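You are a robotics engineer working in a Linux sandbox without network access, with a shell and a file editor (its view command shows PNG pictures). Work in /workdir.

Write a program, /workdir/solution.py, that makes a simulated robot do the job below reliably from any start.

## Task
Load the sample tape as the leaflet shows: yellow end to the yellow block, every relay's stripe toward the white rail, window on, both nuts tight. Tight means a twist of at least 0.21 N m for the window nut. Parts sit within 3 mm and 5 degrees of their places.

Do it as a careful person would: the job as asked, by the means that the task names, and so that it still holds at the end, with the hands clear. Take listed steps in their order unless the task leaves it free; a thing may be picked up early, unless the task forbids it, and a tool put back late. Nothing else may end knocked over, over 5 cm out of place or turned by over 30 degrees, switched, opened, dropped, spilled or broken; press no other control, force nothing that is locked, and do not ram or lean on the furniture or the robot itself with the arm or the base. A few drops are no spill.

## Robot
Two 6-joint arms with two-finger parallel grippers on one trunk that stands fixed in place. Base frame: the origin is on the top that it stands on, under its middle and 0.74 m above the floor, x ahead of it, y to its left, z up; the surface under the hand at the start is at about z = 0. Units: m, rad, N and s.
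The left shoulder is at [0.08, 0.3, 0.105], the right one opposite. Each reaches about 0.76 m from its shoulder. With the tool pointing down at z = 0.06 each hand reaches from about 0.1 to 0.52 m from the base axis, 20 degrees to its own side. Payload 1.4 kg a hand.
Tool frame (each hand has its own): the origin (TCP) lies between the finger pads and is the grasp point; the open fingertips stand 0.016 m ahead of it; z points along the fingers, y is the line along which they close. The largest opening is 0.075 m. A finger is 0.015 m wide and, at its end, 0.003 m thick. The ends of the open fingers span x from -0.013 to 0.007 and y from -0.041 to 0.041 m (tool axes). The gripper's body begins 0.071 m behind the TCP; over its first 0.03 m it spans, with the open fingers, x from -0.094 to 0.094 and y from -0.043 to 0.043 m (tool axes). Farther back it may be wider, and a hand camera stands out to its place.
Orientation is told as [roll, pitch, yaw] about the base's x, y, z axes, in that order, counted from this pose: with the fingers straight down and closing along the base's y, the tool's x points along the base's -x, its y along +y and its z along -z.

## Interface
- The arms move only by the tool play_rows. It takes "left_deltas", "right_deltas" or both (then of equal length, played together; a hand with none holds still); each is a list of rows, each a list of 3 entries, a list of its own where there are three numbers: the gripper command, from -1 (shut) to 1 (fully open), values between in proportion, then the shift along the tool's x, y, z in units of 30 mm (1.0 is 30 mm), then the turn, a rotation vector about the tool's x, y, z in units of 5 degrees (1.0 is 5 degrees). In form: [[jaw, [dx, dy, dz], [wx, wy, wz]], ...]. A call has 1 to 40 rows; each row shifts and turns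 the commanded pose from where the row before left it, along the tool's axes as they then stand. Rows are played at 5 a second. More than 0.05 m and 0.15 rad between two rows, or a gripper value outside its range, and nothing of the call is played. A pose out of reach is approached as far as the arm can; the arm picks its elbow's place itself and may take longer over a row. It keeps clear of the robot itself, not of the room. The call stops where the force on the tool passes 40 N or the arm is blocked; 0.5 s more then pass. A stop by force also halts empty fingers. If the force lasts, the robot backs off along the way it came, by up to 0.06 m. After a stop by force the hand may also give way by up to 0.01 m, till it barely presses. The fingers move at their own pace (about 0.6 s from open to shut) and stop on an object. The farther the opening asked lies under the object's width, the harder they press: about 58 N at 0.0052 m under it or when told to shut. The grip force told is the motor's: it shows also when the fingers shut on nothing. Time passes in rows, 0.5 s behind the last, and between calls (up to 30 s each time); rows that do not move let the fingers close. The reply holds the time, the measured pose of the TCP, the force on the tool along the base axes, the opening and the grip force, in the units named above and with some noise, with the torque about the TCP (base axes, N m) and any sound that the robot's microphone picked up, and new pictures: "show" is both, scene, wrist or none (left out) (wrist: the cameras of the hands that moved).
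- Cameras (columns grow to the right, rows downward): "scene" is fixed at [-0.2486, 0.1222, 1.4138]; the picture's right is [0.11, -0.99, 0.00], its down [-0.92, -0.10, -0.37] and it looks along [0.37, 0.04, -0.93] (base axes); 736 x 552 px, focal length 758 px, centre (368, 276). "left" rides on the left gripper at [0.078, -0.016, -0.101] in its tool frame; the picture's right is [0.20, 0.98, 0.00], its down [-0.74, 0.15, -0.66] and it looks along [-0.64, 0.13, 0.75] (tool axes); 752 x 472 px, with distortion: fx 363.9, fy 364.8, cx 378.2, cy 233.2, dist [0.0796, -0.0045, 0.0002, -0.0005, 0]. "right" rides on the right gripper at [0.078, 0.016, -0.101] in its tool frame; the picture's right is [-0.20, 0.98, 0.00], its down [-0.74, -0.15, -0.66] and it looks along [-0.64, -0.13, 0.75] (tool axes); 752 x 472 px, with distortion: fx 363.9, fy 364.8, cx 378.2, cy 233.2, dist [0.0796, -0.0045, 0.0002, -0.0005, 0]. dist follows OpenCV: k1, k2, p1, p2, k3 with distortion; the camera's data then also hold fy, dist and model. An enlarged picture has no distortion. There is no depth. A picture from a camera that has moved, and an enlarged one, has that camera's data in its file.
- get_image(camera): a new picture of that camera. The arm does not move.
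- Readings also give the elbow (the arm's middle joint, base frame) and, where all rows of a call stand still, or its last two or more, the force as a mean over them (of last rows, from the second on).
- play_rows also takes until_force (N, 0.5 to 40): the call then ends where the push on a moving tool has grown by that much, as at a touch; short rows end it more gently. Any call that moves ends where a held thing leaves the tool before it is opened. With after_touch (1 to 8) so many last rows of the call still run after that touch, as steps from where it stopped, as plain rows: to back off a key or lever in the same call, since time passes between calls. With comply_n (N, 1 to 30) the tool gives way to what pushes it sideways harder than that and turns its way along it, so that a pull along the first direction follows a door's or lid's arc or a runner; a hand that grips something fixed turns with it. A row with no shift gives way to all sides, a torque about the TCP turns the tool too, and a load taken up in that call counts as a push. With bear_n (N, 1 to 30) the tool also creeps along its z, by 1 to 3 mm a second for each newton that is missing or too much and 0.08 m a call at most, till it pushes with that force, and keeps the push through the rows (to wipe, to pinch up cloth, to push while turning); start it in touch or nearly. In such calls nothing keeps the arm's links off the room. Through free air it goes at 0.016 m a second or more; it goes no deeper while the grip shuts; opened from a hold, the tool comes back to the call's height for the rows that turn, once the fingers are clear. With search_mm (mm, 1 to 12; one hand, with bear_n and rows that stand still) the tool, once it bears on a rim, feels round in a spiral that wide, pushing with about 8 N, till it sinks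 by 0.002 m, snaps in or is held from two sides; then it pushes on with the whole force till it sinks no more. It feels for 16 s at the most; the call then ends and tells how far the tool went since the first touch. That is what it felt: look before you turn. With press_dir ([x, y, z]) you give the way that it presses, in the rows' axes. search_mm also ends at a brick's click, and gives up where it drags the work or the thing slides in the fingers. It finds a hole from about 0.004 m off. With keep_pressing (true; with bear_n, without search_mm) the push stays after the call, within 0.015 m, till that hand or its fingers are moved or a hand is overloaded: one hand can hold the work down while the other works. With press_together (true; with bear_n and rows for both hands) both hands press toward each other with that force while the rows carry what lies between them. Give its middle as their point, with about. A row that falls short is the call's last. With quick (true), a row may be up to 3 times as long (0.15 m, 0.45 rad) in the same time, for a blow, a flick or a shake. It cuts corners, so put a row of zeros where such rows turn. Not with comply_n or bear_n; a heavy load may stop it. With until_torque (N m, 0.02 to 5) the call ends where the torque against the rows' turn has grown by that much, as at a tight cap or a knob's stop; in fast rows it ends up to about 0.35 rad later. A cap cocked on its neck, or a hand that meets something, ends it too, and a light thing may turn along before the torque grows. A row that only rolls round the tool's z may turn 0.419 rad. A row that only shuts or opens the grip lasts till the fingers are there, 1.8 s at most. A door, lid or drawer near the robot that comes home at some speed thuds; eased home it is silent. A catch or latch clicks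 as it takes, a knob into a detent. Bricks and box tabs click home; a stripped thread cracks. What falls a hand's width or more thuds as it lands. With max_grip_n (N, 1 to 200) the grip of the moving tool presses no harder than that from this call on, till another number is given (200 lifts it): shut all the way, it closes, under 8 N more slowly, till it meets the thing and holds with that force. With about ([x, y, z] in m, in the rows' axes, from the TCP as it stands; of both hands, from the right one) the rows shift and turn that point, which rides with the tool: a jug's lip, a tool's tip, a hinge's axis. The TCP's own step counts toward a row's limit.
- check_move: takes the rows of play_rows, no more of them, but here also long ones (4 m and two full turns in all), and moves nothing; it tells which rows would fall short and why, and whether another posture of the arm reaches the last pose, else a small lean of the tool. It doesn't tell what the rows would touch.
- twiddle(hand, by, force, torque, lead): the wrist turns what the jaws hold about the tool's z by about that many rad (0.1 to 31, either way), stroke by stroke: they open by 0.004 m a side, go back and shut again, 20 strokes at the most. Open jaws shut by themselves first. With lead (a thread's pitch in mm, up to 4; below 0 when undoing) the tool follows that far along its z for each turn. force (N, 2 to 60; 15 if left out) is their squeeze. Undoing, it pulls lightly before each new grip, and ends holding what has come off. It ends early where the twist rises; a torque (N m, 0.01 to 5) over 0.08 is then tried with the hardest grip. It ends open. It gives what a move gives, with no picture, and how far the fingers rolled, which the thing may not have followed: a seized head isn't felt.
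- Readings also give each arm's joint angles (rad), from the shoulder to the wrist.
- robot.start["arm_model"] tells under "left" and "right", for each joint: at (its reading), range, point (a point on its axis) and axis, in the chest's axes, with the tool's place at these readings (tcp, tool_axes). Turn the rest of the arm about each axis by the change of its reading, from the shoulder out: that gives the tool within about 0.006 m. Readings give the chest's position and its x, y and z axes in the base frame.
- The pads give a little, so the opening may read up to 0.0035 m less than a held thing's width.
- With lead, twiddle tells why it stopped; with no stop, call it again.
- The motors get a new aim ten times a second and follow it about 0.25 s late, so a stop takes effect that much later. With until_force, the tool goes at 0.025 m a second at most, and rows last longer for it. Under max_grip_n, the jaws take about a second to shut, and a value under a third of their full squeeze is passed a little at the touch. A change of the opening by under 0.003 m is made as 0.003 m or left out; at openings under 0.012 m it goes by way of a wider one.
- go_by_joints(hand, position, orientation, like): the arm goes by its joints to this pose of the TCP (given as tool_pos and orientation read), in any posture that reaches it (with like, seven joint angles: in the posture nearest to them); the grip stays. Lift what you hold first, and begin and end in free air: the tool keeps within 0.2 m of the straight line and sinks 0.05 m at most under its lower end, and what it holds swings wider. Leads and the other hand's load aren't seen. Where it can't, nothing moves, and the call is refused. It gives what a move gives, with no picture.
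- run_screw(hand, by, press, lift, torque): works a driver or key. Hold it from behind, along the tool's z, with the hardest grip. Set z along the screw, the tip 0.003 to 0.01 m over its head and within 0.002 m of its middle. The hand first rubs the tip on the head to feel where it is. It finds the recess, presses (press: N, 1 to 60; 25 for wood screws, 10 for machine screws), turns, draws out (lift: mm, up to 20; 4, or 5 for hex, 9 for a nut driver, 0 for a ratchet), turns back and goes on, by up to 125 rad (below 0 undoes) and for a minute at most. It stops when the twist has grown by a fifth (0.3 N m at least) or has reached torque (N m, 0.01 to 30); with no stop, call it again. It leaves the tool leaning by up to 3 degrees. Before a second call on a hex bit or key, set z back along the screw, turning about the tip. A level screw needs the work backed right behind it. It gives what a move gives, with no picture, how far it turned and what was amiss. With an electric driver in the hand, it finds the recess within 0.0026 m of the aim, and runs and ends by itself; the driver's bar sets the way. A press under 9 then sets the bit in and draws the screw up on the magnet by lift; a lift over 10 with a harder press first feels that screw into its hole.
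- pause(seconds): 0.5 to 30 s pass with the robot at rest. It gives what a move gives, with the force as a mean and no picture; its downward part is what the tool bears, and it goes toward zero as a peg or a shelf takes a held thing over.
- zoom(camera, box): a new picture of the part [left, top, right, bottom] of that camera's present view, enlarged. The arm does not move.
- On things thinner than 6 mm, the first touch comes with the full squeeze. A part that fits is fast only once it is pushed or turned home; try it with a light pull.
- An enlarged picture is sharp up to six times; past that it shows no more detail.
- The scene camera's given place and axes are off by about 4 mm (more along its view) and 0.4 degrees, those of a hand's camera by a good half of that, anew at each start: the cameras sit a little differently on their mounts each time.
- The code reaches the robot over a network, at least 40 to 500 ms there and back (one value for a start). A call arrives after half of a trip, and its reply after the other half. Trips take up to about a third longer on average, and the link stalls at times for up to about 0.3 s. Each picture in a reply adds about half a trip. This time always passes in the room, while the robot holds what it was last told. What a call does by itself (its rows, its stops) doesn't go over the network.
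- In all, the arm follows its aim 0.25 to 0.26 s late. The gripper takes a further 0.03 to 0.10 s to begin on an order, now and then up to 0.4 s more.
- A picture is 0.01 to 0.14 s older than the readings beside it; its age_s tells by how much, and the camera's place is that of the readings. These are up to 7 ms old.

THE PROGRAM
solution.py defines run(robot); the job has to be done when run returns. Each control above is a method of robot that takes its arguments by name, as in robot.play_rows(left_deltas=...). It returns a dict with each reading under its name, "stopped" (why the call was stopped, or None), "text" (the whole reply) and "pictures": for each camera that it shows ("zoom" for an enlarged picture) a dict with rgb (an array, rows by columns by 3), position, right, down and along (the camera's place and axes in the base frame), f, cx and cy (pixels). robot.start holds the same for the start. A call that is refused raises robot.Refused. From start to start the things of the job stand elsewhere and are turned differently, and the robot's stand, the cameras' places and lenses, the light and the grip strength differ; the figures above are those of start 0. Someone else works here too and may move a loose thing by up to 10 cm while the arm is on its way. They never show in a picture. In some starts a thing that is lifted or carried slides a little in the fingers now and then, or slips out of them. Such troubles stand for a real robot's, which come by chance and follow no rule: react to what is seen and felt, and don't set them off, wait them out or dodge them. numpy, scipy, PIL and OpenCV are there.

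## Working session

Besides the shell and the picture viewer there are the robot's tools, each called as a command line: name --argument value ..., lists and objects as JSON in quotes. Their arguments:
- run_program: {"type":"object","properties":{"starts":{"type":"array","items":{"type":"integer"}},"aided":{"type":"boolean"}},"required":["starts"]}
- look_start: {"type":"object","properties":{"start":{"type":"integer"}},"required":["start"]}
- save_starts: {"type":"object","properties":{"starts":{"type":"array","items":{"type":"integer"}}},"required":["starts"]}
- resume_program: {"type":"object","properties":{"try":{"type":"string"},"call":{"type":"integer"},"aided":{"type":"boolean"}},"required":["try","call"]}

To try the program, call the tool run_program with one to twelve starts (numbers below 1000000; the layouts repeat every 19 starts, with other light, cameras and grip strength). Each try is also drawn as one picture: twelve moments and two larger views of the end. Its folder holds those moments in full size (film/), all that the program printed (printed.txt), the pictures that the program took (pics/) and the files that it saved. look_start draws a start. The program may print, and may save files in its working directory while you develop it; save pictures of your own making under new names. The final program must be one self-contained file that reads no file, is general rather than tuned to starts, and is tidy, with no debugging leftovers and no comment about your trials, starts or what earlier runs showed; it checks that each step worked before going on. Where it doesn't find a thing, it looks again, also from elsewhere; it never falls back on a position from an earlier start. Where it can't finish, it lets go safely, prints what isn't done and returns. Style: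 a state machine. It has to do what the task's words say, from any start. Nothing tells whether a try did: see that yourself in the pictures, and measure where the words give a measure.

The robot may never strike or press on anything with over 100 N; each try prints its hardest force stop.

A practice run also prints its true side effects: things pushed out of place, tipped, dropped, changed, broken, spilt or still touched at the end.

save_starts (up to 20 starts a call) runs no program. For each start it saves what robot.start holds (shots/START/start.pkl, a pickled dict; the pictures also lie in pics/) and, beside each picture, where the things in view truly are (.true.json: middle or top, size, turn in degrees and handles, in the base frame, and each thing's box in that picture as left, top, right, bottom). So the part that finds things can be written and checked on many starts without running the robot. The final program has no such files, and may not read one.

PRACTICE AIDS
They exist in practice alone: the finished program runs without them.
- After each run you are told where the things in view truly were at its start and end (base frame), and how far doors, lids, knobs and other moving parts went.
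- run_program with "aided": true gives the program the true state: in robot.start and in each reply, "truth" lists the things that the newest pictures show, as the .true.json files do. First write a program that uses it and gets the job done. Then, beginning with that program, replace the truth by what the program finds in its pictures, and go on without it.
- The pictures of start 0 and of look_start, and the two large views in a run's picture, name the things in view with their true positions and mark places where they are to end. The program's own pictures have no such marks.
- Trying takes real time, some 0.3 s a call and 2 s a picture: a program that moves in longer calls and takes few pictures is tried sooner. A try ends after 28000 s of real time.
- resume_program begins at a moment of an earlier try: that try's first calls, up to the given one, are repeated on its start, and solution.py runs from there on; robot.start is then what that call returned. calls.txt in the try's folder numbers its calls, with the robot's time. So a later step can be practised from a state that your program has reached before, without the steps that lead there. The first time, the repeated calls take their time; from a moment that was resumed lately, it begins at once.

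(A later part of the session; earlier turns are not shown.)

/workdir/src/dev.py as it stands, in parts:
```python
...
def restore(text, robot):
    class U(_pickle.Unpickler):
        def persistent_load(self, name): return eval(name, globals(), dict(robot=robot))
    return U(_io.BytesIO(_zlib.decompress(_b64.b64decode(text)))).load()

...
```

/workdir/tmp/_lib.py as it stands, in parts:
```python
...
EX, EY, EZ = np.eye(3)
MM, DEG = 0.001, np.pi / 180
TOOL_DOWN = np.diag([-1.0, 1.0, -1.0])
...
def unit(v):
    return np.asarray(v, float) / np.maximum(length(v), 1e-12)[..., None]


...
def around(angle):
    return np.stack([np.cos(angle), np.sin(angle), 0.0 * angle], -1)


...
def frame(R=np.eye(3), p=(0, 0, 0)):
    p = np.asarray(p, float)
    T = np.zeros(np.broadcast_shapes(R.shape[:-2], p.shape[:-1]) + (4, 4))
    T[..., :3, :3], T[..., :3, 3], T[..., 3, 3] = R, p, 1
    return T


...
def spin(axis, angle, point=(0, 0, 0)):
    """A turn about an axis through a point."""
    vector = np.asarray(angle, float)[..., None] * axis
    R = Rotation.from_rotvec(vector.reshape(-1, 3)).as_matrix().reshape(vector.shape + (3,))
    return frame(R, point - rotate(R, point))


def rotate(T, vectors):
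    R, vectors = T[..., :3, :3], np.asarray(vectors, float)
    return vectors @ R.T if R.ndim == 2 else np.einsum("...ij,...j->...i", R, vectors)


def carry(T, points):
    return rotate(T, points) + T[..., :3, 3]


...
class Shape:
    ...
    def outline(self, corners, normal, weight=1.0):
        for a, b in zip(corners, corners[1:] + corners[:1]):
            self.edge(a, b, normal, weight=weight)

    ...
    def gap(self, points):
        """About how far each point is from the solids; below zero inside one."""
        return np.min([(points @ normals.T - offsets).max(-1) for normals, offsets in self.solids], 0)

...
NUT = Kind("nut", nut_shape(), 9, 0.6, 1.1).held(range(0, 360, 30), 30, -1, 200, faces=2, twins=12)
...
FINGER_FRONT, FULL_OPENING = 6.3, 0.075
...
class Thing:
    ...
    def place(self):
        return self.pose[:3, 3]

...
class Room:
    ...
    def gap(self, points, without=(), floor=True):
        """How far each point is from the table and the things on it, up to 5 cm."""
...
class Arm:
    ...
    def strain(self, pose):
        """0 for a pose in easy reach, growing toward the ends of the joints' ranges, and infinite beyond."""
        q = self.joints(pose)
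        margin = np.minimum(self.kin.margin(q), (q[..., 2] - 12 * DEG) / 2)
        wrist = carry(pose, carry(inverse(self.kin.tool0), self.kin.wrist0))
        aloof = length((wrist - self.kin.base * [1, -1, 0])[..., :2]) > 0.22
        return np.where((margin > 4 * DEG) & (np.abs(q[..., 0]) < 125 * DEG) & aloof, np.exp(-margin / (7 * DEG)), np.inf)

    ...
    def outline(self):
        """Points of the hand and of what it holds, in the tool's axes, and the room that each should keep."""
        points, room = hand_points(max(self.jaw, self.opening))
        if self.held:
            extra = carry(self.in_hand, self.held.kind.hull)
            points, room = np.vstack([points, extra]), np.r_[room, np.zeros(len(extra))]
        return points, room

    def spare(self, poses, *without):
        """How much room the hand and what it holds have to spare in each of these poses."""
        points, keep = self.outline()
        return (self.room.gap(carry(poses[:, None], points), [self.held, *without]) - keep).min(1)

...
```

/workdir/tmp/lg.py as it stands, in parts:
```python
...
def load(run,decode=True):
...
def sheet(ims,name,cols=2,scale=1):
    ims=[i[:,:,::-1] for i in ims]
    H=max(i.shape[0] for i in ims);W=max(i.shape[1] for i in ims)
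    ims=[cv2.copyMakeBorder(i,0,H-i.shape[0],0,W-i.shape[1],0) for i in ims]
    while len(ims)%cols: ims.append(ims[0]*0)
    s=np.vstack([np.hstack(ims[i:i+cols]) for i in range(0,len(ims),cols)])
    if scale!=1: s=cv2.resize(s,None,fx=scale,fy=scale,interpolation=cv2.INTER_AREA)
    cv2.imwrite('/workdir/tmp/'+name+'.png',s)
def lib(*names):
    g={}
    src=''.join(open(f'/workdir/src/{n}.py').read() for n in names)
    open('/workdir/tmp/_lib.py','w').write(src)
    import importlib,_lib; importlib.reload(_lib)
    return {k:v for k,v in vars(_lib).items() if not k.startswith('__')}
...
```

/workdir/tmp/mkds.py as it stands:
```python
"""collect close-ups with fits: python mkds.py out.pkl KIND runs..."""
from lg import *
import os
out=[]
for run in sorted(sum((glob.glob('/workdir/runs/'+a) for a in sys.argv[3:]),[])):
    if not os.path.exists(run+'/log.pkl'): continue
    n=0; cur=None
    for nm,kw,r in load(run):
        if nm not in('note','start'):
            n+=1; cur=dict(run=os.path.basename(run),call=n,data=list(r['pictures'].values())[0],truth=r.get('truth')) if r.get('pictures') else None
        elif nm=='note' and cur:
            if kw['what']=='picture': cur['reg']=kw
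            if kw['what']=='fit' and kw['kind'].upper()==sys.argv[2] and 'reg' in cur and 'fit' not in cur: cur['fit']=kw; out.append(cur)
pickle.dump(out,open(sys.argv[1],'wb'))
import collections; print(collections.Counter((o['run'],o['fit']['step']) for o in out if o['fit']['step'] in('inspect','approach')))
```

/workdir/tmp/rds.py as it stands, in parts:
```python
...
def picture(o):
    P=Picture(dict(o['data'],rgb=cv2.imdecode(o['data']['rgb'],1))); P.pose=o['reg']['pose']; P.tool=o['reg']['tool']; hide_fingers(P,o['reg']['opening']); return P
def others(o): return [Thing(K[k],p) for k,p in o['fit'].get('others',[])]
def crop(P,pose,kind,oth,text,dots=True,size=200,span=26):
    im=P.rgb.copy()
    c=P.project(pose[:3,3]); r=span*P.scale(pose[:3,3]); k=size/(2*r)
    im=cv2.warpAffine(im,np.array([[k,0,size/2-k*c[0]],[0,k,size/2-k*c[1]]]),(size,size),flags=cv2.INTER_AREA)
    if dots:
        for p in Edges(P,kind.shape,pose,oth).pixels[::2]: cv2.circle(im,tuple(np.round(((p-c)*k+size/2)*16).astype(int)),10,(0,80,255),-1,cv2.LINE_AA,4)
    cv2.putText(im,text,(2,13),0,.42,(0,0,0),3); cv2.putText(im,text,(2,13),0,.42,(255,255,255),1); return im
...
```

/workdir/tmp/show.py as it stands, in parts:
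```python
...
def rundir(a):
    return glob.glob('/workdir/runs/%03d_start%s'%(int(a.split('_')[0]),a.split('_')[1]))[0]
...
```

run_program --starts '[19,20,22,26,29,36]'

```text
start 19: the program ran to its end; ended at 1222 s after 746 calls; force stops 0; side effects: none; picture: runs/019_start19/film.png
truly, at the start (base frame, m): tape jig middle [0.289, 0.244, 0.029], turned -88.0 degrees; carrier strip middle [0.194, 0.507, 0.017], turned -171.0 degrees; relay middle [0.452, 0.246, 0.009], turned 6.0 degrees; relay middle [0.462, 0.1, 0.009], turned 103.0 degrees; relay middle [0.409, -0.258, 0.009], turned -9.0 degrees; relay middle [0.297, -0.176, 0.017], turned -4.0 degrees; relay middle [0.224, 0.07, 0.014], turned -2.0 degrees; relay middle [0.363, -0.042, 0.017], turned -94.0 degrees; relay middle [0.365, -0.108, 0.017], turned -166.0 degrees; relay middle [0.471, -0.015, 0.017], turned 173.0 degrees; jig window middle [0.261, 0.612, 0.021], turned 7.0 degrees; window nut middle [0.464, 0.193, 0.009], turned 117.0 degrees; window nut middle [0.291, -0.296, 0.009], turned -154.0 degrees; leaflet middle [0.607, 0.222, 0.133], turned -91.0 degrees; relay kit board middle [0.354, -0.075, 0.004], turned -88.0 degrees; window kit board middle [0.351, 0.543, 0.004], turned -88.0 degrees
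truly, at the end (base frame, m): tape jig middle [0.289, 0.244, 0.029], turned -88.0 degrees; carrier strip middle [0.29, 0.243, 0.027], turned -88.0 degrees; relay middle [0.287, 0.328, 0.027], turned -87.0 degrees; relay middle [0.289, 0.28, 0.027], turned -89.0 degrees; relay middle [0.292, 0.16, 0.027], turned -88.0 degrees; relay middle [0.292, 0.184, 0.027], turned -88.0 degrees; relay middle [0.289, 0.304, 0.027], turned -88.0 degrees; relay middle [0.289, 0.255, 0.027], turned -87.0 degrees; relay middle [0.292, 0.208, 0.027], turned -88.0 degrees; relay middle [0.29, 0.232, 0.027], turned -89.0 degrees; jig window middle [0.29, 0.243, 0.05], turned -88.0 degrees; window nut middle [0.286, 0.366, 0.051], turned -168.0 degrees; window nut middle [0.293, 0.122, 0.051], turned -17.0 degrees; window kit board middle [0.351, 0.543, 0.004], turned -88.0 degrees; leaflet middle [0.607, 0.222, 0.133], turned -91.0 degrees; relay kit board middle [0.354, -0.075, 0.004], turned -88.0 degrees
The tape is loaded, the window is on and both nuts are tight.

start 20: the program ran to its end; ended at 1762 s after 1007 calls; force stops 0; side effects: none; picture: runs/019_start20/film.png
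truly, at the start (base frame, m): tape jig middle [0.269, 0.095, 0.029], turned -90.0 degrees; carrier strip middle [0.236, 0.422, 0.019], turned -118.0 degrees; relay middle [0.365, -0.04, 0.009], turned 109.0 degrees; relay middle [0.532, -0.188, 0.009], turned -49.0 degrees; relay middle [0.379, -0.403, 0.009], turned -162.0 degrees; relay middle [0.285, -0.329, 0.017], turned -6.0 degrees; relay middle [0.396, 0.006, 0.009], turned 51.0 degrees; relay middle [0.355, -0.197, 0.017], turned -96.0 degrees; relay middle [0.355, -0.263, 0.017], turned -168.0 degrees; relay middle [0.275, -0.418, 0.009], turned -177.0 degrees; jig window middle [0.422, 0.352, 0.021], turned -90.0 degrees; window nut middle [0.226, -0.286, 0.017], turned -9.0 degrees; window nut middle [0.186, -0.197, 0.009], turned -71.0 degrees; relay kit board middle [0.345, -0.23, 0.004], turned -90.0 degrees; window kit board middle [0.351, 0.39, 0.004], turned -90.0 degrees; leaflet middle [0.615, 0.081, 0.133], turned -90.0 degrees
truly, at the end (base frame, m): tape jig middle [0.269, 0.095, 0.029], turned -90.0 degrees; jig window middle [0.269, 0.095, 0.05], turned -90.0 degrees; window nut middle [0.087, 0.179, 0.015], turned -62.0 degrees; window kit board middle [0.351, 0.39, 0.004], turned -90.0 degrees; relay kit board middle [0.345, -0.23, 0.004], turned -90.0 degrees; anti-static t-shirt middle [0.602, 0.523, 0.044], its own corners (two of the hem, then the upper outer ends) [[0.508, 0.514, 0.004], [0.613, 0.542, 0.002], [0.521, 0.393, 0.012], [0.532, 0.582, 0.001]], the middle of its top edge [0.712, 0.49, 0.005], 12% lying open
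truly, parts that move: heat sealer arm turns from 0 (shut) to 22 (open) degrees: -0 at the start, -0 to -0 on the way, -0 at the end
Trying again after this: right arm: stopped in row 8 (right hand): the held thing left the tool; the commanded pose is now the measured one
Trying again after this: no hand can take the nut
Trying again after this: no hand can take the nut
Trying again after this: no hand can take the nut
Trying again after this: no hand can take the nut
Trying again after this: no hand can take the nut
Trying again after this: the nut at the black block does not sit in its place
Trying again after this: no hand can take the nut
Trying again after this: no hand can take the nut
Trying again after this: right arm: out of reach
Trying again after this: no hand can take the nut
Trying again after this: no hand can take the nut
Trying again after this: no hand can take the nut
Trying again after this: right arm: out of reach
Trying again after this: right arm: out of reach
Not done: the nut at the black block.

start 22: the program ran to its end; ended at 1106 s after 688 calls; force stops 0; side effects: none; picture: runs/019_start22/film.png
truly, at the start (base frame, m): tape jig middle [0.262, 0.131, 0.029], turned -108.0 degrees; carrier strip middle [0.434, 0.533, 0.019], turned -97.0 degrees; relay middle [0.384, 0.251, 0.009], turned -75.0 degrees; relay middle [0.189, -0.231, 0.013], turned 88.0 degrees; relay middle [0.474, -0.166, 0.013], turned -122.0 degrees; relay middle [0.267, -0.272, 0.017], turned -8.0 degrees; relay middle [0.385, -0.082, 0.017], turned 120.0 degrees; relay middle [0.342, -0.143, 0.017], turned -98.0 degrees; relay middle [0.34, -0.209, 0.017], turned -170.0 degrees; relay middle [0.209, -0.124, 0.017], turned -90.0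 degrees; jig window middle [0.187, 0.464, 0.018], turned 85.0 degrees; window nut middle [0.462, 0.084, 0.009], turned -47.0 degrees; window nut middle [0.248, -0.323, 0.012], turned 100.0 degrees; relay kit board middle [0.331, -0.175, 0.004], turned -92.0 degrees; window kit board middle [0.341, 0.474, 0.004], turned -88.0 degrees; leaflet middle [0.605, 0.097, 0.133], turned -90.0 degrees
truly, at the end (base frame, m): tape jig middle [0.262, 0.131, 0.029], turned -108.0 degrees; carrier strip middle [0.262, 0.132, 0.027], turned -108.0 degrees; relay middle [0.288, 0.212, 0.027], turned -109.0 degrees; relay middle [0.243, 0.074, 0.027], turned -108.0 degrees; relay middle [0.251, 0.097, 0.027], turned -108.0 degrees; relay middle [0.236, 0.051, 0.027], turned -108.0 degrees; relay middle [0.28, 0.188, 0.027], turned -108.0 degrees; relay middle [0.265, 0.143, 0.027], turned -108.0 degrees; relay middle [0.258, 0.12, 0.027], turned -108.0 degrees; relay middle [0.273, 0.166, 0.027], turned -108.0 degrees; jig window middle [0.262, 0.132, 0.05], turned -108.0 degrees; window nut middle [0.3, 0.247, 0.051], turned 133.0 degrees; window nut middle [0.225, 0.015, 0.051], turned -21.0 degrees; window kit board middle [0.341, 0.474, 0.004], turned -88.0 degrees; relay kit board middle [0.331, -0.175, 0.004], turned -92.0 degrees; anti-static t-shirt middle [0.602, 0.573, 0.044], its own corners (two of the hem, then the upper outer ends) [[0.508, 0.564, 0.004], [0.613, 0.592, 0.002], [0.521, 0.443, 0.012], [0.532, 0.632, 0.001]], the middle of its top edge [0.712, 0.54, 0.005], 12% lying open
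The tape is loaded, the window is on and both nuts are tight.

start 26: the program ran to its end; ended at 1176 s after 786 calls; force stops 0; side effects: none; picture: runs/019_start26/film.png
truly, at the start (base frame, m): tape jig middle [0.271, 0.239, 0.029], turned -85.0 degrees; carrier strip middle [0.423, 0.483, 0.019], turned 83.0 degrees; relay middle [0.193, 0.016, 0.013], turned 134.0 degrees; relay middle [0.46, -0.05, 0.017], turned 101.0 degrees; relay middle [0.217, -0.089, 0.017], turned 119.0 degrees; relay middle [0.271, -0.174, 0.017], turned -7.0 degrees; relay middle [0.413, 0.027, 0.017], turned 53.0 degrees; relay middle [0.343, -0.043, 0.017], turned -97.0 degrees; relay middle [0.342, -0.109, 0.017], turned -169.0 degrees; relay middle [0.376, -0.249, 0.009], turned -137.0 degrees; jig window middle [0.34, 0.631, 0.021], turned 90.0 degrees; window nut middle [0.193, -0.174, 0.013], turned 118.0 degrees; window nut middle [0.257, -0.023, 0.017], turned -29.0 degrees; leaflet middle [0.59, 0.257, 0.133], turned -93.0 degrees; relay kit board middle [0.333, -0.076, 0.004], turned -91.0 degrees; window kit board middle [0.323, 0.559, 0.004], turned -90.0 degrees
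truly, at the end (base frame, m): tape jig middle [0.271, 0.238, 0.029], turned -85.0 degrees; carrier strip middle [0.272, 0.238, 0.027], turned -85.0 degrees; relay middle [0.264, 0.321, 0.027], turned -85.0 degrees; relay middle [0.273, 0.226, 0.027], turned -85.0 degrees; relay middle [0.271, 0.25, 0.027], turned -84.0 degrees; relay middle [0.277, 0.178, 0.027], turned -85.0 degrees; relay middle [0.266, 0.298, 0.027], turned -85.0 degrees; relay middle [0.269, 0.274, 0.027], turned -84.0 degrees; relay middle [0.275, 0.202, 0.027], turned -84.0 degrees; relay middle [0.28, 0.154, 0.027], turned -85.0 degrees; jig window middle [0.272, 0.238, 0.05], turned 95.0 degrees; window nut middle [0.282, 0.117, 0.051], turned -122.0 degrees; window nut middle [0.26, 0.36, 0.051], turned -97.0 degrees; window kit board middle [0.323, 0.559, 0.004], turned -90.0 degrees; leaflet middle [0.59, 0.257, 0.133], turned -93.0 degrees; relay kit board middle [0.333, -0.076, 0.004], turned -91.0 degrees
The tape is loaded, the window is on and both nuts are tight.

start 29: the program ran to its end; ended at 1679 s after 961 calls; force stops 0; side effects: none; picture: runs/019_start29/film.png
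truly, at the start (base frame, m): tape jig middle [0.262, -0.129, 0.029], turned -91.0 degrees; carrier strip middle [0.155, 0.073, 0.017], turned 171.0 degrees; relay middle [0.397, -0.266, 0.009], turned -97.0 degrees; relay middle [0.327, -0.548, 0.017], turned -135.0 degrees; relay middle [0.432, -0.336, 0.008], turned -109.0 degrees; relay middle [0.225, -0.531, 0.017], turned -4.0 degrees; relay middle [0.402, -0.133, 0.009], turned -89.0 degrees; relay middle [0.291, -0.397, 0.017], turned -94.0 degrees; relay middle [0.293, -0.463, 0.017], turned -166.0 degrees; relay middle [0.168, -0.62, 0.009], turned -78.0 degrees; jig window middle [0.388, 0.26, 0.021], turned -91.0 degrees; window nut middle [0.072, -0.588, 0.009], turned 87.0 degrees; window nut middle [0.142, -0.426, 0.01], turned -147.0 degrees; anti-static t-shirt middle [0.552, 0.323, 0.044], its own corners (two of the hem, then the upper outer ends) [[0.458, 0.314, 0.004], [0.563, 0.342, 0.002], [0.471, 0.193, 0.012], [0.482, 0.382, 0.001]], the middle of its top edge [0.662, 0.29, 0.005], 12% lying open; window kit board middle [0.304, 0.178, 0.004], turned -90.0 degrees; relay kit board middle [0.282, -0.43, 0.004], turned -88.0 degrees
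truly, at the end (base frame, m): tape jig middle [0.262, -0.129, 0.029], turned -91.0 degrees; carrier strip middle [0.262, -0.129, 0.027], turned -91.0 degrees; relay middle [0.261, -0.213, 0.027], turned -89.0 degrees; jig window middle [0.261, -0.13, 0.05], turned -91.0 degrees; window nut middle [0.072, -0.588, 0.009], turned 87.0 degrees; window nut middle [0.142, -0.426, 0.01], turned -147.0 degrees; relay kit board middle [0.282, -0.43, 0.004], turned -88.0 degrees; window kit board middle [0.304, 0.178, 0.004], turned -90.0 degrees; anti-static t-shirt middle [0.552, 0.323, 0.044], its own corners (two of the hem, then the upper outer ends) [[0.458, 0.314, 0.004], [0.563, 0.342, 0.002], [0.471, 0.193, 0.012], [0.482, 0.382, 0.001]], the middle of its top edge [0.662, 0.29, 0.005], 12% lying open; shielding bag middle [0.36, 0.67, 0.065]; leaflet middle [0.55, -0.12, 0.133], turned -90.0 degrees
truly, parts that move: heat sealer arm turns from 0 (shut) to 22 (open) degrees: -0 at the start, -0 to -0 on the way, -0 at the end
Trying again after this: the relay is not between the fingers
Trying again after this: there is no clear view of [ 0.14 -0.43  0.01]
Trying again after this: there is no clear view of [ 0.14 -0.43  0.01]
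Trying again after this: there is no clear view of [ 0.14 -0.43  0.01]
Trying again after this: there is no clear view of [ 0.14 -0.43  0.01]
Trying again after this: there is no clear view of [ 0.14 -0.43  0.01]
Trying again after this: there is no clear view of [ 0.14 -0.43  0.01]
Trying again after this: there is no clear view of [ 0.14 -0.43  0.01]
Trying again after this: there is no clear view of [ 0.14 -0.43  0.01]
Trying again after this: there is no clear view of [ 0.14 -0.43  0.01]
Trying again after this: there is no clear view of [ 0.14 -0.43  0.01]
Trying again after this: there is no clear view of [ 0.14 -0.43  0.01]
Trying again after this: there is no clear view of [ 0.14 -0.43  0.01]
Trying again after this: there is no clear view of [ 0.14 -0.43  0.01]
Trying again after this: there is no clear view of [ 0.14 -0.43  0.01]
Trying again after this: there is no clear view of [ 0.14 -0.43  0.01]
Trying again after this: there is no clear view of [ 0.14 -0.43  0.01]
Trying again after this: there is no clear view of [ 0.14 -0.43  0.01]
Trying again after this: there is no clear view of [ 0.14 -0.43  0.01]
Trying again after this: there is no clear view of [ 0.14 -0.43  0.01]
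Trying again after this: there is no clear view of [ 0.14 -0.43  0.01]
Trying again after this: there is no clear view of [ 0.14 -0.43  0.01]
Trying again after this: there is no clear view of [ 0.14 -0.43  0.01]
Trying again after this: there is no clear view of [ 0.14 -0.43  0.01]
Trying again after this: there is no clear view of [ 0.14 -0.43  0.01]
Trying again after this: there is no clear view of [ 0.14 -0.43  0.01]
Trying again after this: there is no clear view of [ 0.14 -0.43  0.01]
Trying again after this: there is no clear view of [ 0.14 -0.43  0.01]
Not done: the nut at the yellow block, the nut at the black block.

start 36: the program ran to its end; ended at 1243 s after 792 calls; force stops 0; side effects: none; picture: runs/019_start36/film.png
truly, at the start (base frame, m): tape jig middle [0.253, 0.171, 0.029], turned -97.0 degrees; carrier strip middle [0.189, 0.491, 0.019], turned 123.0 degrees; relay middle [0.409, -0.034, 0.017], turned -160.0 degrees; relay middle [0.248, -0.185, 0.017], turned -123.0 degrees; relay middle [0.19, -0.165, 0.009], turned 103.0 degrees; relay middle [0.292, -0.234, 0.017], turned -7.0 degrees; relay middle [0.432, 0.105, 0.009], turned -121.0 degrees; relay middle [0.363, -0.102, 0.017], turned -97.0 degrees; relay middle [0.363, -0.168, 0.017], turned -169.0 degrees; relay middle [0.075, -0.075, 0.009], turned 82.0 degrees; jig window middle [0.357, 0.593, 0.021], turned -62.0 degrees; window nut middle [0.552, -0.112, 0.009], turned 145.0 degrees; window nut middle [0.229, -0.282, 0.013], turned -45.0 degrees; relay kit board middle [0.353, -0.135, 0.004], turned -91.0 degrees; leaflet middle [0.611, 0.195, 0.133], turned -89.0 degrees; window kit board middle [0.312, 0.516, 0.004], turned -86.0 degrees
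truly, at the end (base frame, m): tape jig middle [0.253, 0.171, 0.029], turned -97.0 degrees; carrier strip middle [0.253, 0.171, 0.027], turned -97.0 degrees; relay middle [0.261, 0.23, 0.027], turned -97.0 degrees; relay middle [0.245, 0.111, 0.027], turned -97.0 degrees; relay middle [0.252, 0.158, 0.027], turned -97.0 degrees; relay middle [0.243, 0.088, 0.027], turned -95.0 degrees; relay middle [0.264, 0.254, 0.027], turned -97.0 degrees; relay middle [0.258, 0.206, 0.027], turned -98.0 degrees; relay middle [0.249, 0.134, 0.027], turned -97.0 degrees; relay middle [0.254, 0.182, 0.027], turned -97.0 degrees; jig window middle [0.253, 0.17, 0.05], turned -97.0 degrees; window nut middle [0.269, 0.292, 0.051], turned -54.0 degrees; window nut middle [0.238, 0.05, 0.051], turned -166.0 degrees; window kit board middle [0.312, 0.516, 0.004], turned -86.0 degrees; relay kit board middle [0.353, -0.135, 0.004], turned -91.0 degrees; leaflet middle [0.611, 0.195, 0.133], turned -89.0 degrees
Trying again after this: relay 8 does not go into its place
The tape is loaded, the window is on and both nuts are tight.
```

```bash
cd /workdir/tmp; python show.py 19_20 | grep -vE "step off|stroke|found" | awk '$1>=640 || /#/' | cut -c1-170 | head -120
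```

```text
   #579 play_rows stopped in row 4 (left hand): the torque grew by the amount asked; the commanded pose is now the measured one left joints allow a turn about the tool's 
   #616 play_rows stopped in row 8 (right hand): the held thing left the tool; the commanded pose is now the measured one right joints allow a turn about the tool's z of:
681 1052s  take_stock
681 1052s leaflet scores=[0.81, 0.63, 0.55] (513 91 -0 y-88 t0)
681 1052s  choose
681 1052s  inspect
683 1076s  NUT (202 -209 10 y0 t179) score=0.86 inspect
683 1076s  approach
683 1076s plan left choice=(0, 0, 0) cost=inf rest=None
683 1076s trouble no hand can take the nut
683 1076s  recover
685 1080s  inspect
687 1082s  NUT (202 -208 9 y0 t179) score=0.84 inspect
687 1082s  approach
687 1082s plan left choice=(0, 0, 0) cost=inf rest=None
687 1082s trouble no hand can take the nut
687 1082s  recover
689 1087s  inspect
691 1088s  NUT (202 -209 10 y0 t179) score=0.84 inspect
691 1088s  approach
691 1088s plan left choice=(0, 0, 0) cost=inf rest=None
691 1088s trouble no hand can take the nut
691 1088s  recover
692 1091s  survey
743 1174s  take_stock
743 1174s leaflet scores=[0.85, 0.63, 0.59] (513 91 -1 y-88 t0)
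743 1174s  choose
743 1174s  inspect
745 1201s  NUT (200 -207 13 y-153 t17) score=0.81 inspect
745 1201s  approach
745 1201s plan right choice=(1, 9, 0) cost=0.40 rest=None
747 1209s  NUT (202 -209 11 y-0 t0) score=0.81 approach
747 1209s  approach
747 1209s plan right choice=(1, 8, 0) cost=0.30 rest=None
749 1212s  NUT (202 -208 14 y-21 t22) score=0.75 approach
749 1212s  approach
749 1212s plan right choice=(1, 3, 0) cost=0.63 rest=None
751 1219s  NUT (200 -207 12 y-110 t12) score=0.84 approach
751 1219s  approach
751 1219s plan right choice=(1, 4, 0) cost=0.32 rest=None
753 1222s  NUT (201 -208 10 y-126 t25) score=0.65 approach
753 1222s  approach
753 1222s plan right choice=(1, 4, 0) cost=0.48 rest=None
755 1225s  NUT (199 -205 11 y-129 t18) score=0.64 approach
755 1225s  grasp
760 1231s closed opening=28.1 width=30.0 off[0.0 0.2 -0.4|0.3 0.4 0.3]
762 1232s  NUT (200 -203 38 y-159 t1) score=0.72 held off[-2.2 0.4 4.8|0.1 16.6 0.2]
762 1232s  bring
764 1240s  NUT (221 -21 87 y31 t5) score=0.61 held off[-3.5 0.2 6.7|0.4 21.1 0.5]
765 1240s  CLOSED_JIG (264 101 1 y-88 t0) score=0.68 wide
765 1240s  insert
771 1246s  NUT (268 -21 73 y33 t0) score=0.65 held off[-3.5 0.2 6.8|0.4 21.2 0.5]
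771 1246s  CLOSED_JIG (264 101 1 y-88 t0) score=0.48 site off[0.4 0.9 -0.2|0.0 0.0 -0.1]
771 1246s miss off[-0.4 1.2 20.4|-0.6 -0.2 0.4]
776 1250s  NUT (269 -21 63 y32 t0) score=0.64 held off[-3.4 0.2 6.7|0.3 21.2 0.5]
776 1250s  CLOSED_JIG (265 100 -0 y-88 t0) score=0.53 site off[1.0 1.3 -1.3|0.1 -0.3 -0.0]
776 1250s miss off[-0.4 0.6 11.4|-0.2 -0.3 -0.4]
779 1253s miss off[1.2 0.4 10.6|-0.1 -0.7 -0.2]
781 1256s  check
783 1257s  CLOSED_JIG (264 102 1 y-88 t1) score=0.60 wide
784 1257s  NUT (269 -21 52 y-88 t0) score=0.42 check off[1.0 0.8 -0.3|0.0 -0.3 -0.0] right_way=True
786 1260s  CLOSED_JIG (264 100 1 y-88 t1) score=0.67 wide
787 1260s  NUT (269 -22 53 y-88 t0) score=0.29 check off[-0.4 0.6 -0.2|0.0 0.1 -0.0] right_way=True
789 1262s  CLOSED_JIG (265 99 1 y-88 t0) score=0.73 wide
790 1262s  NUT (270 -24 52 y-88 t0) score=0.35 check off[0.5 0.8 0.2|0.0 0.2 -0.0] right_way=True
790 1262s trouble the nut at the black block does not sit in its place
790 1262s  recover
791 1264s  inspect
793 1265s  NUT (252 -28 65 y-179 t64) score=0.73 inspect
793 1265s  approach
793 1265s plan left choice=(0, 3, 2) cost=2.46 rest(130 120 9 y90 t0)
796 1281s  NUT (253 -23 53 y-176 t44) score=0.34 approach
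796 1281s  inspect
798 1284s  NUT (256 -25 42 y2 t61) score=0.63 inspect
798 1284s  approach
798 1284s plan right choice=(1, 3, 2) cost=2.52 rest(230 -100 9 y-150 t0)
801 1299s  NUT (256 -31 48 y1 t61) score=0.55 approach
801 1299s  inspect
803 1303s  NUT (258 -23 43 y2 t102) score=0.72 inspect
803 1303s  approach
803 1303s plan left choice=(0, 0, 0) cost=inf rest=None
803 1303s trouble no hand can take the nut
803 1303s  recover
804 1306s  inspect
806 1308s  NUT (257 -27 53 y1 t116) score=0.72 inspect
806 1308s  approach
806 1308s plan left choice=(0, 0, 0) cost=inf rest=None
806 1308s trouble no hand can take the nut
806 1308s  recover
807 1310s  survey
857 1393s  take_stock
857 1393s leaflet scores=[0.82, 0.6, 0.57] (513 90 0 y-88 t0)
857 1393s  choose
857 1393s  inspect
859 1423s  NUT (78 179 23 y-61 t90) score=0.78 inspect
859 1423s  approach
859 1423s plan right choice=(1, 9, 21) cost=3.34 rest(130 120 9 y180 t0)
860 1431s trouble right arm: out of reach
860 1431s  recover
862 1434s  inspect
865 1436s  NUT (83 189 4 y-65 t96) score=0.76 inspect
865 1436s  approach
865 1436s plan left choice=(0, 0, 0) cost=inf rest=None
865 1436s trouble no hand can take the nut
865 1436s  recover
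866 1439s  inspect
868 1440s  NUT (82 188 8 y-63 t94) score=0.82 inspect
868 1440s  approach
868 1440s plan left choice=(0, 0, 0) cost=inf rest=None
868 1440s trouble no hand can take the nut
868 1440s  recover
869 1443s  survey
919 1526s  take_stock
919 1526s leaflet scores=[0.82, 0.63, 0.56] (513 92 -0 y-88 t0)
919 1526s  choose
919 1526s  inspect
921 1556s  NUT (75 180 19 y-53 t42) score=0.59 inspect
921 1556s  search
927 1566s  inspect
929 1582s  NUT (77 173 28 y123 t95) score=0.75 inspect
```

View /workdir/runs/019_start19/film.png

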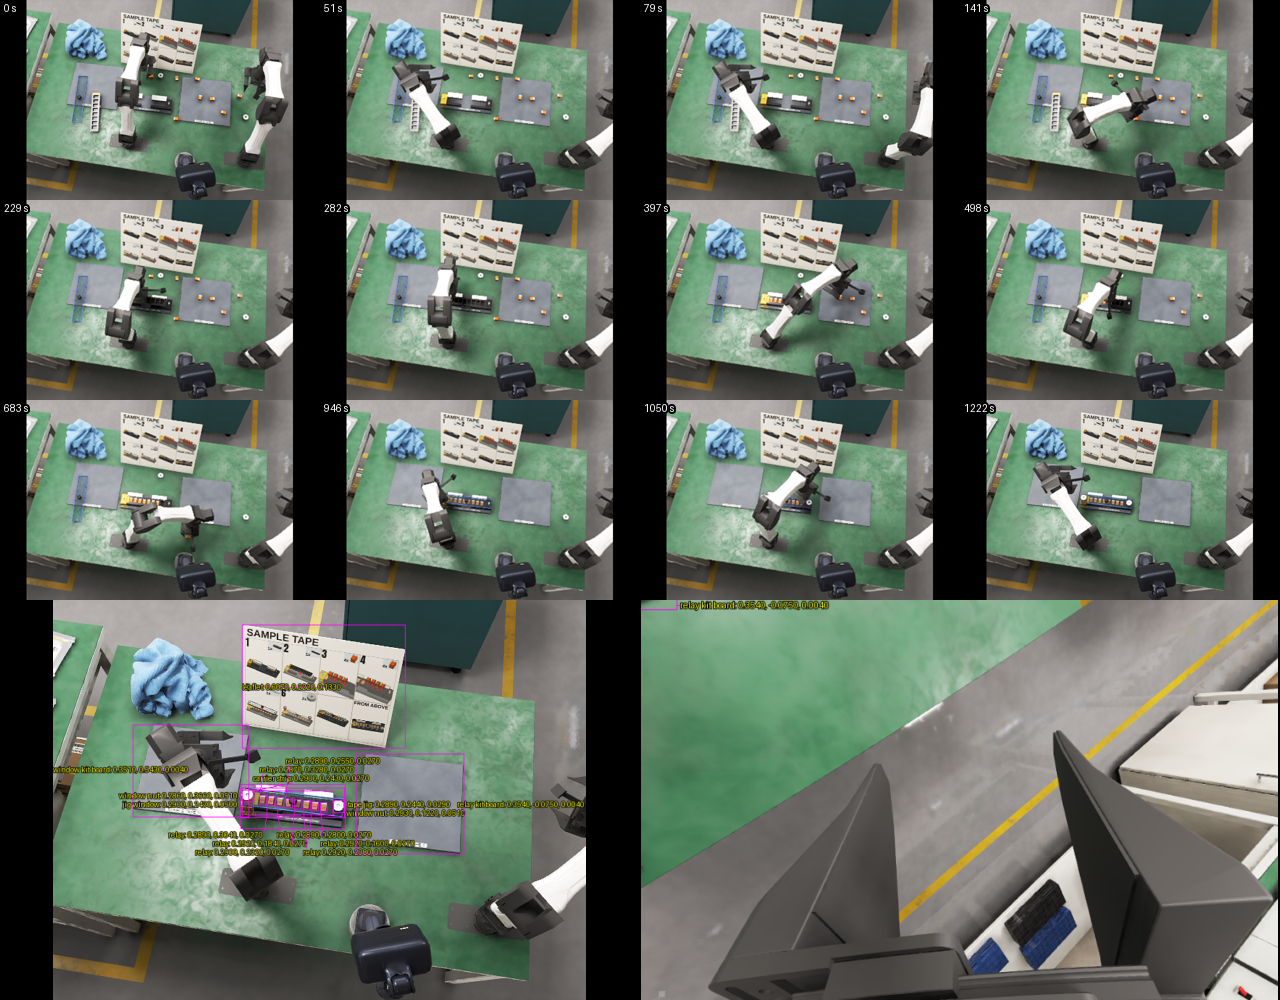

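```bash
cd /workdir/tmp; python show.py 19_20 600 640 | grep -vE "step off|stroke" | cut -c1-200 | head -40; cat > n1.py <<'EOF'
from rds import *
import subprocess
D=[o for o in pickle.load(open('nuts.pkl','rb'))]
sel=[o for o in D if o['run']=='019_start20' and o['call']>608]
sheet([crop(picture(o),o['fit']['pose'],NUT,others(o),'%d %s %.2f'%(o['call'],o['fit']['step'][:4],o['fit']['score']),size=190,span=30) for o in sel],'a',9)
EOF
python mkds.py nuts.pkl NUT '017*' '018*' '019*' > /dev/null; python n1.py
```

```text
602 920s  CLOSED_JIG (263 102 0 y-88 t0) score=0.62 wide
603 920s  NUT (260 223 52 y-88 t1) score=0.91 check off[0.4 1.1 -0.1|-0.1 0.1 0.1] right_way=True
603 920s  choose
603 920s  inspect
606 926s  NUT (228 -279 17 y-0 t0) score=0.88 inspect
606 926s  approach
606 926s plan right choice=(1, 2, 0) cost=0.28 rest=None
608 933s  NUT (229 -282 18 y-0 t0) score=0.91 approach
608 933s  grasp
613 938s closed opening=28.1 width=30.0 off[-0.4 0.1 -0.9|-0.5 -0.5 0.1]
615 939s  NUT (231 -281 48 y0 t1) score=0.81 held off[-0.4 -0.0 -0.6|-0.5 -0.0 0.1]
615 939s  bring
   #616 play_rows stopped in row 8 (right hand): the held thing left the tool; the commanded pose is now the measured one right joints allow a turn about the tool's z of: [3.316, -0.873] | stopped in 
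616 941s trouble right arm: stopped in row 8 (right hand): the held thing left the tool; the commanded pose is now the measured one
616 941s  recover
617 942s  search
624 952s found nut things=[(np.float64(1.39), [0.198, -0.204, 0.013], 0), (np.float64(0.89), [0.231, -0.336, 0.013], 0), (np.float64(0.72), [0.381, -0.063, 0.013], 0), (np.float64(0.71), [0.285, -0.33
624 952s  inspect
626 967s  NUT (200 -207 9 y0 t180) score=0.82 inspect
626 967s  approach
626 967s plan left choice=(0, 0, 0) cost=inf rest=None
626 967s trouble no hand can take the nut
626 967s  recover
628 971s  inspect
630 973s  NUT (201 -207 9 y0 t179) score=0.80 inspect
630 973s  approach
630 973s plan left choice=(0, 0, 0) cost=inf rest=None
630 973s trouble no hand can take the nut
630 973s  recover
631 976s  survey
```

View /workdir/tmp/a.png

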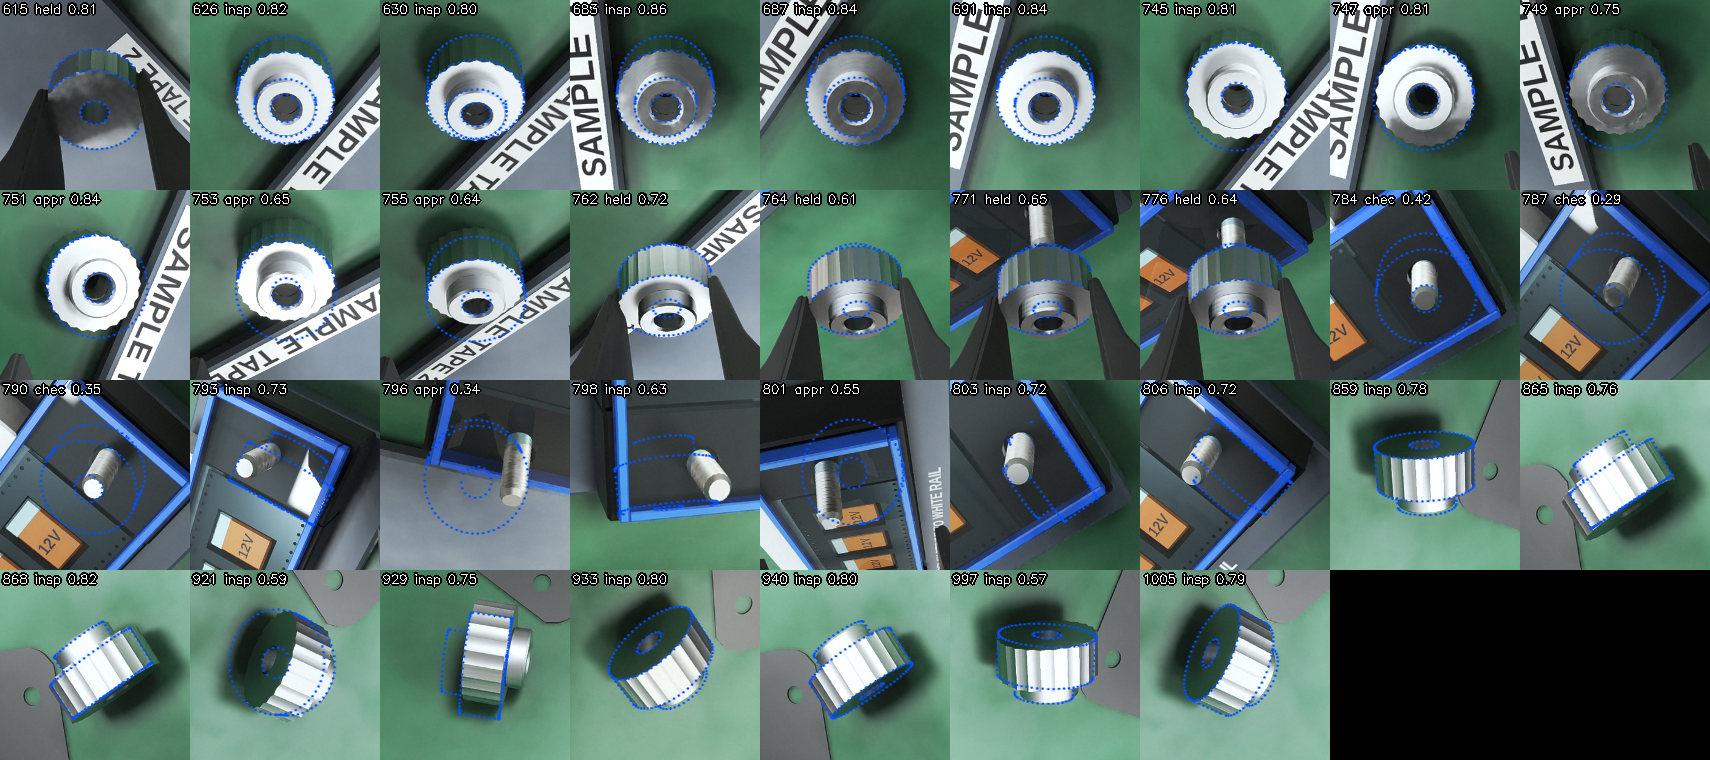

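```bash
cd /workdir/tmp; cat > snap.py <<'EOF'
"""job=snap('19_29',call) : the job object at the last snapshot before that call"""
from lg import *
from show import rundir
G=lib('kin','vis','parts','hand','rec','arm','plan','hunt','job','devlog','dev'); globals().update(G)
import _lib
_lib.LOG=lambda what,**kw: None
def snap(run,call):
    s=[kw for n,kw,r in load(rundir(run)) if n=='note' and kw['what']=='snapshot' and kw['call']<=call and kw['text']][-1]
    print('snapshot',s['call'],s['name']); return restore(s['text'],None)
EOF
cat > v5.py <<'EOF'
from snap import *
job=snap('19_29',1000); print([(t.kind.name,t.place.round(3)) for t in job.room.things])
point=job.thing.place
for self in job.arms:
  self.jaw=FULL_OPENING
  for distances in((.19,.23,.28),(.15,),(.34,.4)):
    yaw, way, tilt, distance = (a.ravel() for a in np.meshgrid(np.arange(0, 360, 20) * DEG, np.arange(0, 360, 45) * DEG, np.array([0, 14, 28, 42]) * DEG, distances))
    R = (spin(around(way), tilt) @ spin(EZ, yaw))[:, :3, :3] @ TOOL_DOWN
    T = frame(R, point - rotate(R, carry(self.mount, distance[:, None] * unit([0, -0.3, 1]))))
    T = T[((tilt > 0) | (way == 0)) & (self.strain(T) < 0.5)]
    eye = carry(T, self.mount[:3, 3])
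    sight = point + np.linspace(0.4, 1, 7)[:, None] * (eye - point)[:, None]
    a,b,c=(self.spare(T) > 0.018),(carry(T[:, None], self.outline()[0])[..., 2].min(1) > 0.07),self.room.gap(sight, [self.held]).min(1) > 0.01
    print(self.side,distances,len(T),a.sum(),b.sum(),c.sum(),(a&b&c).sum())
EOF
python v5.py; python show.py 19_29 | grep -E "trouble|found nut|NUT" | cut -c1-200 | head -8;  python show.py 19_29 | grep -B12 -A8 "not between" | cut -c1-150; python show.py 19_36 | grep -B45 "does not go" | grep -v "step off" | cut -c1-150
```

```text
snapshot 909 survey
[('robot', array([ 0.,  0.,  0.])), ('jig', array([ 0.3, -0.1,  0. ])), ('relay', array([ 0.3, -0.1,  0. ])), ('relay', array([ 0.3, -0.1,  0. ])), ('relay', array([ 0.3, -0.2,  0. ])), ('relay', array([ 0.3, -0.2,  0. ])), ('relay', array([ 0.3, -0.1,  0. ])), ('relay', array([ 0.3, -0. ,  0. ])), ('relay', array([ 0.3, -0.2,  0. ])), ('relay', array([ 0.3, -0.1,  0. ])), ('leaflet', array([ 0.5, -0.1, -0. ])), ('nut', array([ 0.1, -0.6,  0. ])), ('nut', array([ 0.1, -0.4,  0. ]))]
left (0.19, 0.23, 0.28) 0 0 0 0 0
left (0.15,) 0 0 0 0 0
left (0.34, 0.4) 0 0 0 0 0
right (0.19, 0.23, 0.28) 316 39 101 207 0
right (0.15,) 299 31 0 248 0
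right (0.34, 0.4) 0 0 0 0 0
79 182s found nut things=[(np.float64(1.55), [0.066, -0.588, 0.013], 0), (np.float64(1.33), [0.141, -0.426, 0.013], 0), (np.float64(0.86), [0.393, -0.291, 0.013], 0), (np.float64(0.84), [0.21, 0.303, 
267 456s trouble the relay is not between the fingers
482 726s trouble there is no clear view of [ 0.14 -0.43  0.01]
483 728s trouble there is no clear view of [ 0.14 -0.43  0.01]
484 729s trouble there is no clear view of [ 0.14 -0.43  0.01]
535 808s found nut things=[(np.float64(1.66), [0.066, -0.585, 0.013], 0), (np.float64(1.33), [0.141, -0.426, 0.013], 0), (np.float64(0.83), [0.207, 0.306, 0.013], 0), (np.float64(0.77), [0.495, 0.189,
535 808s trouble there is no clear view of [ 0.14 -0.43  0.01]
536 833s trouble there is no clear view of [ 0.14 -0.43  0.01]
258 443s  RELAY (269 -98 30 y-92 t1) score=0.83 check off[2.0 -0.2 3.3|-0.7 0.3 0.1] right_way=True
258 443s  choose
258 443s  inspect
260 447s  RELAY (291 -402 18 y-96 t0) score=0.75 inspect
260 447s  approach
260 447s plan right choice=(1, 1, 0) cost=0.31 rest=None
262 450s  RELAY (291 -401 17 y-95 t0) score=0.75 approach
262 450s  grasp
264 453s step off[-0.3 -0.4 -8.6|0.0 0.0 -0.1] push=1.00
265 454s step off[-0.1 0.5 -3.4|0.0 0.0 0.0] push=0.40
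266 455s step off[0.7 0.0 0.6|0.0 0.0 -0.1] push=0.40
267 456s closed opening=0.0 width=15.0 off[-0.9 -0.3 -1.0|0.4 0.5 -0.0]
267 456s trouble the relay is not between the fingers
267 456s  recover
269 459s  inspect
271 460s  RELAY (290 -385 21 y-77 t164) score=0.00 inspect
271 460s  search
277 467s found relay things=[(np.float64(1.08), [0.189, -0.405, 0.012], 0), (np.float64(0.87), [0.225, -0.519, 0.012], 0), (np.float64(0.83), [0.207, 
277 467s  inspect
279 476s  RELAY (194 -402 19 y-94 t1) score=0.66 inspect
279 476s  approach
445 676s  RELAY (251 89 50 y-97 t1) score=0.66 held off[3.3 1.4 -6.4|0.6 1.3 0.7]
445 676s  FILLED_JIG (262 172 -1 y-97 t1) score=0.63 site off[1.0 2.2 -0.7|0.1 0.0 -0.2]
445 676s  STRIP (262 171 15 y-97 t1) score=0.77 pockets off[0.2 -0.2 16.1|0.0 0.0 0.1]
445 676s miss off[-0.6 -0.5 23.9|-0.3 0.6 -0.0]
446 677s rub radius=0.00
449 682s rub radius=0.01
450 685s rub radius=0.01
452 689s  RELAY (252 90 50 y-97 t1) score=0.68 held off[3.4 1.4 -6.4|0.7 1.3 0.7]
452 689s  FILLED_JIG (261 172 -1 y-97 t1) score=0.63 site off[0.8 1.1 -1.0|-0.0 -0.0 -0.1]
452 689s  STRIP (261 172 15 y-97 t1) score=0.82 pockets off[0.1 -0.2 16.2|0.0 0.0 0.1]
452 689s miss off[-1.0 1.5 23.7|0.1 1.7 0.1]
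460 695s  RELAY (252 90 50 y-97 t1) score=0.70 held off[3.5 1.4 -6.7|0.8 1.4 0.7]
460 695s  FILLED_JIG (262 171 -1 y-97 t1) score=0.62 site off[1.2 2.3 -0.8|0.1 0.0 -0.1]
460 695s  STRIP (262 171 15 y-97 t1) score=0.79 pockets off[0.2 -0.3 16.2|0.0 0.0 0.1]
460 695s miss off[-1.6 -0.1 24.0|-0.4 0.5 -0.0]
461 696s rub radius=0.00
463 700s rub radius=0.01
465 705s rub radius=0.01
467 708s  RELAY (250 90 50 y-97 t2) score=0.69 held off[3.7 1.5 -6.9|0.7 1.5 0.7]
467 708s  FILLED_JIG (260 172 -2 y-97 t1) score=0.61 site off[1.1 0.4 -1.1|-0.1 -0.1 -0.1]
467 708s  STRIP (260 172 15 y-97 t1) score=0.81 pockets off[0.2 -0.3 16.2|0.0 0.0 0.1]
467 708s miss off[-1.2 0.1 24.2|0.1 2.9 0.3]
467 708s trouble relay 8 does not go into its place
```

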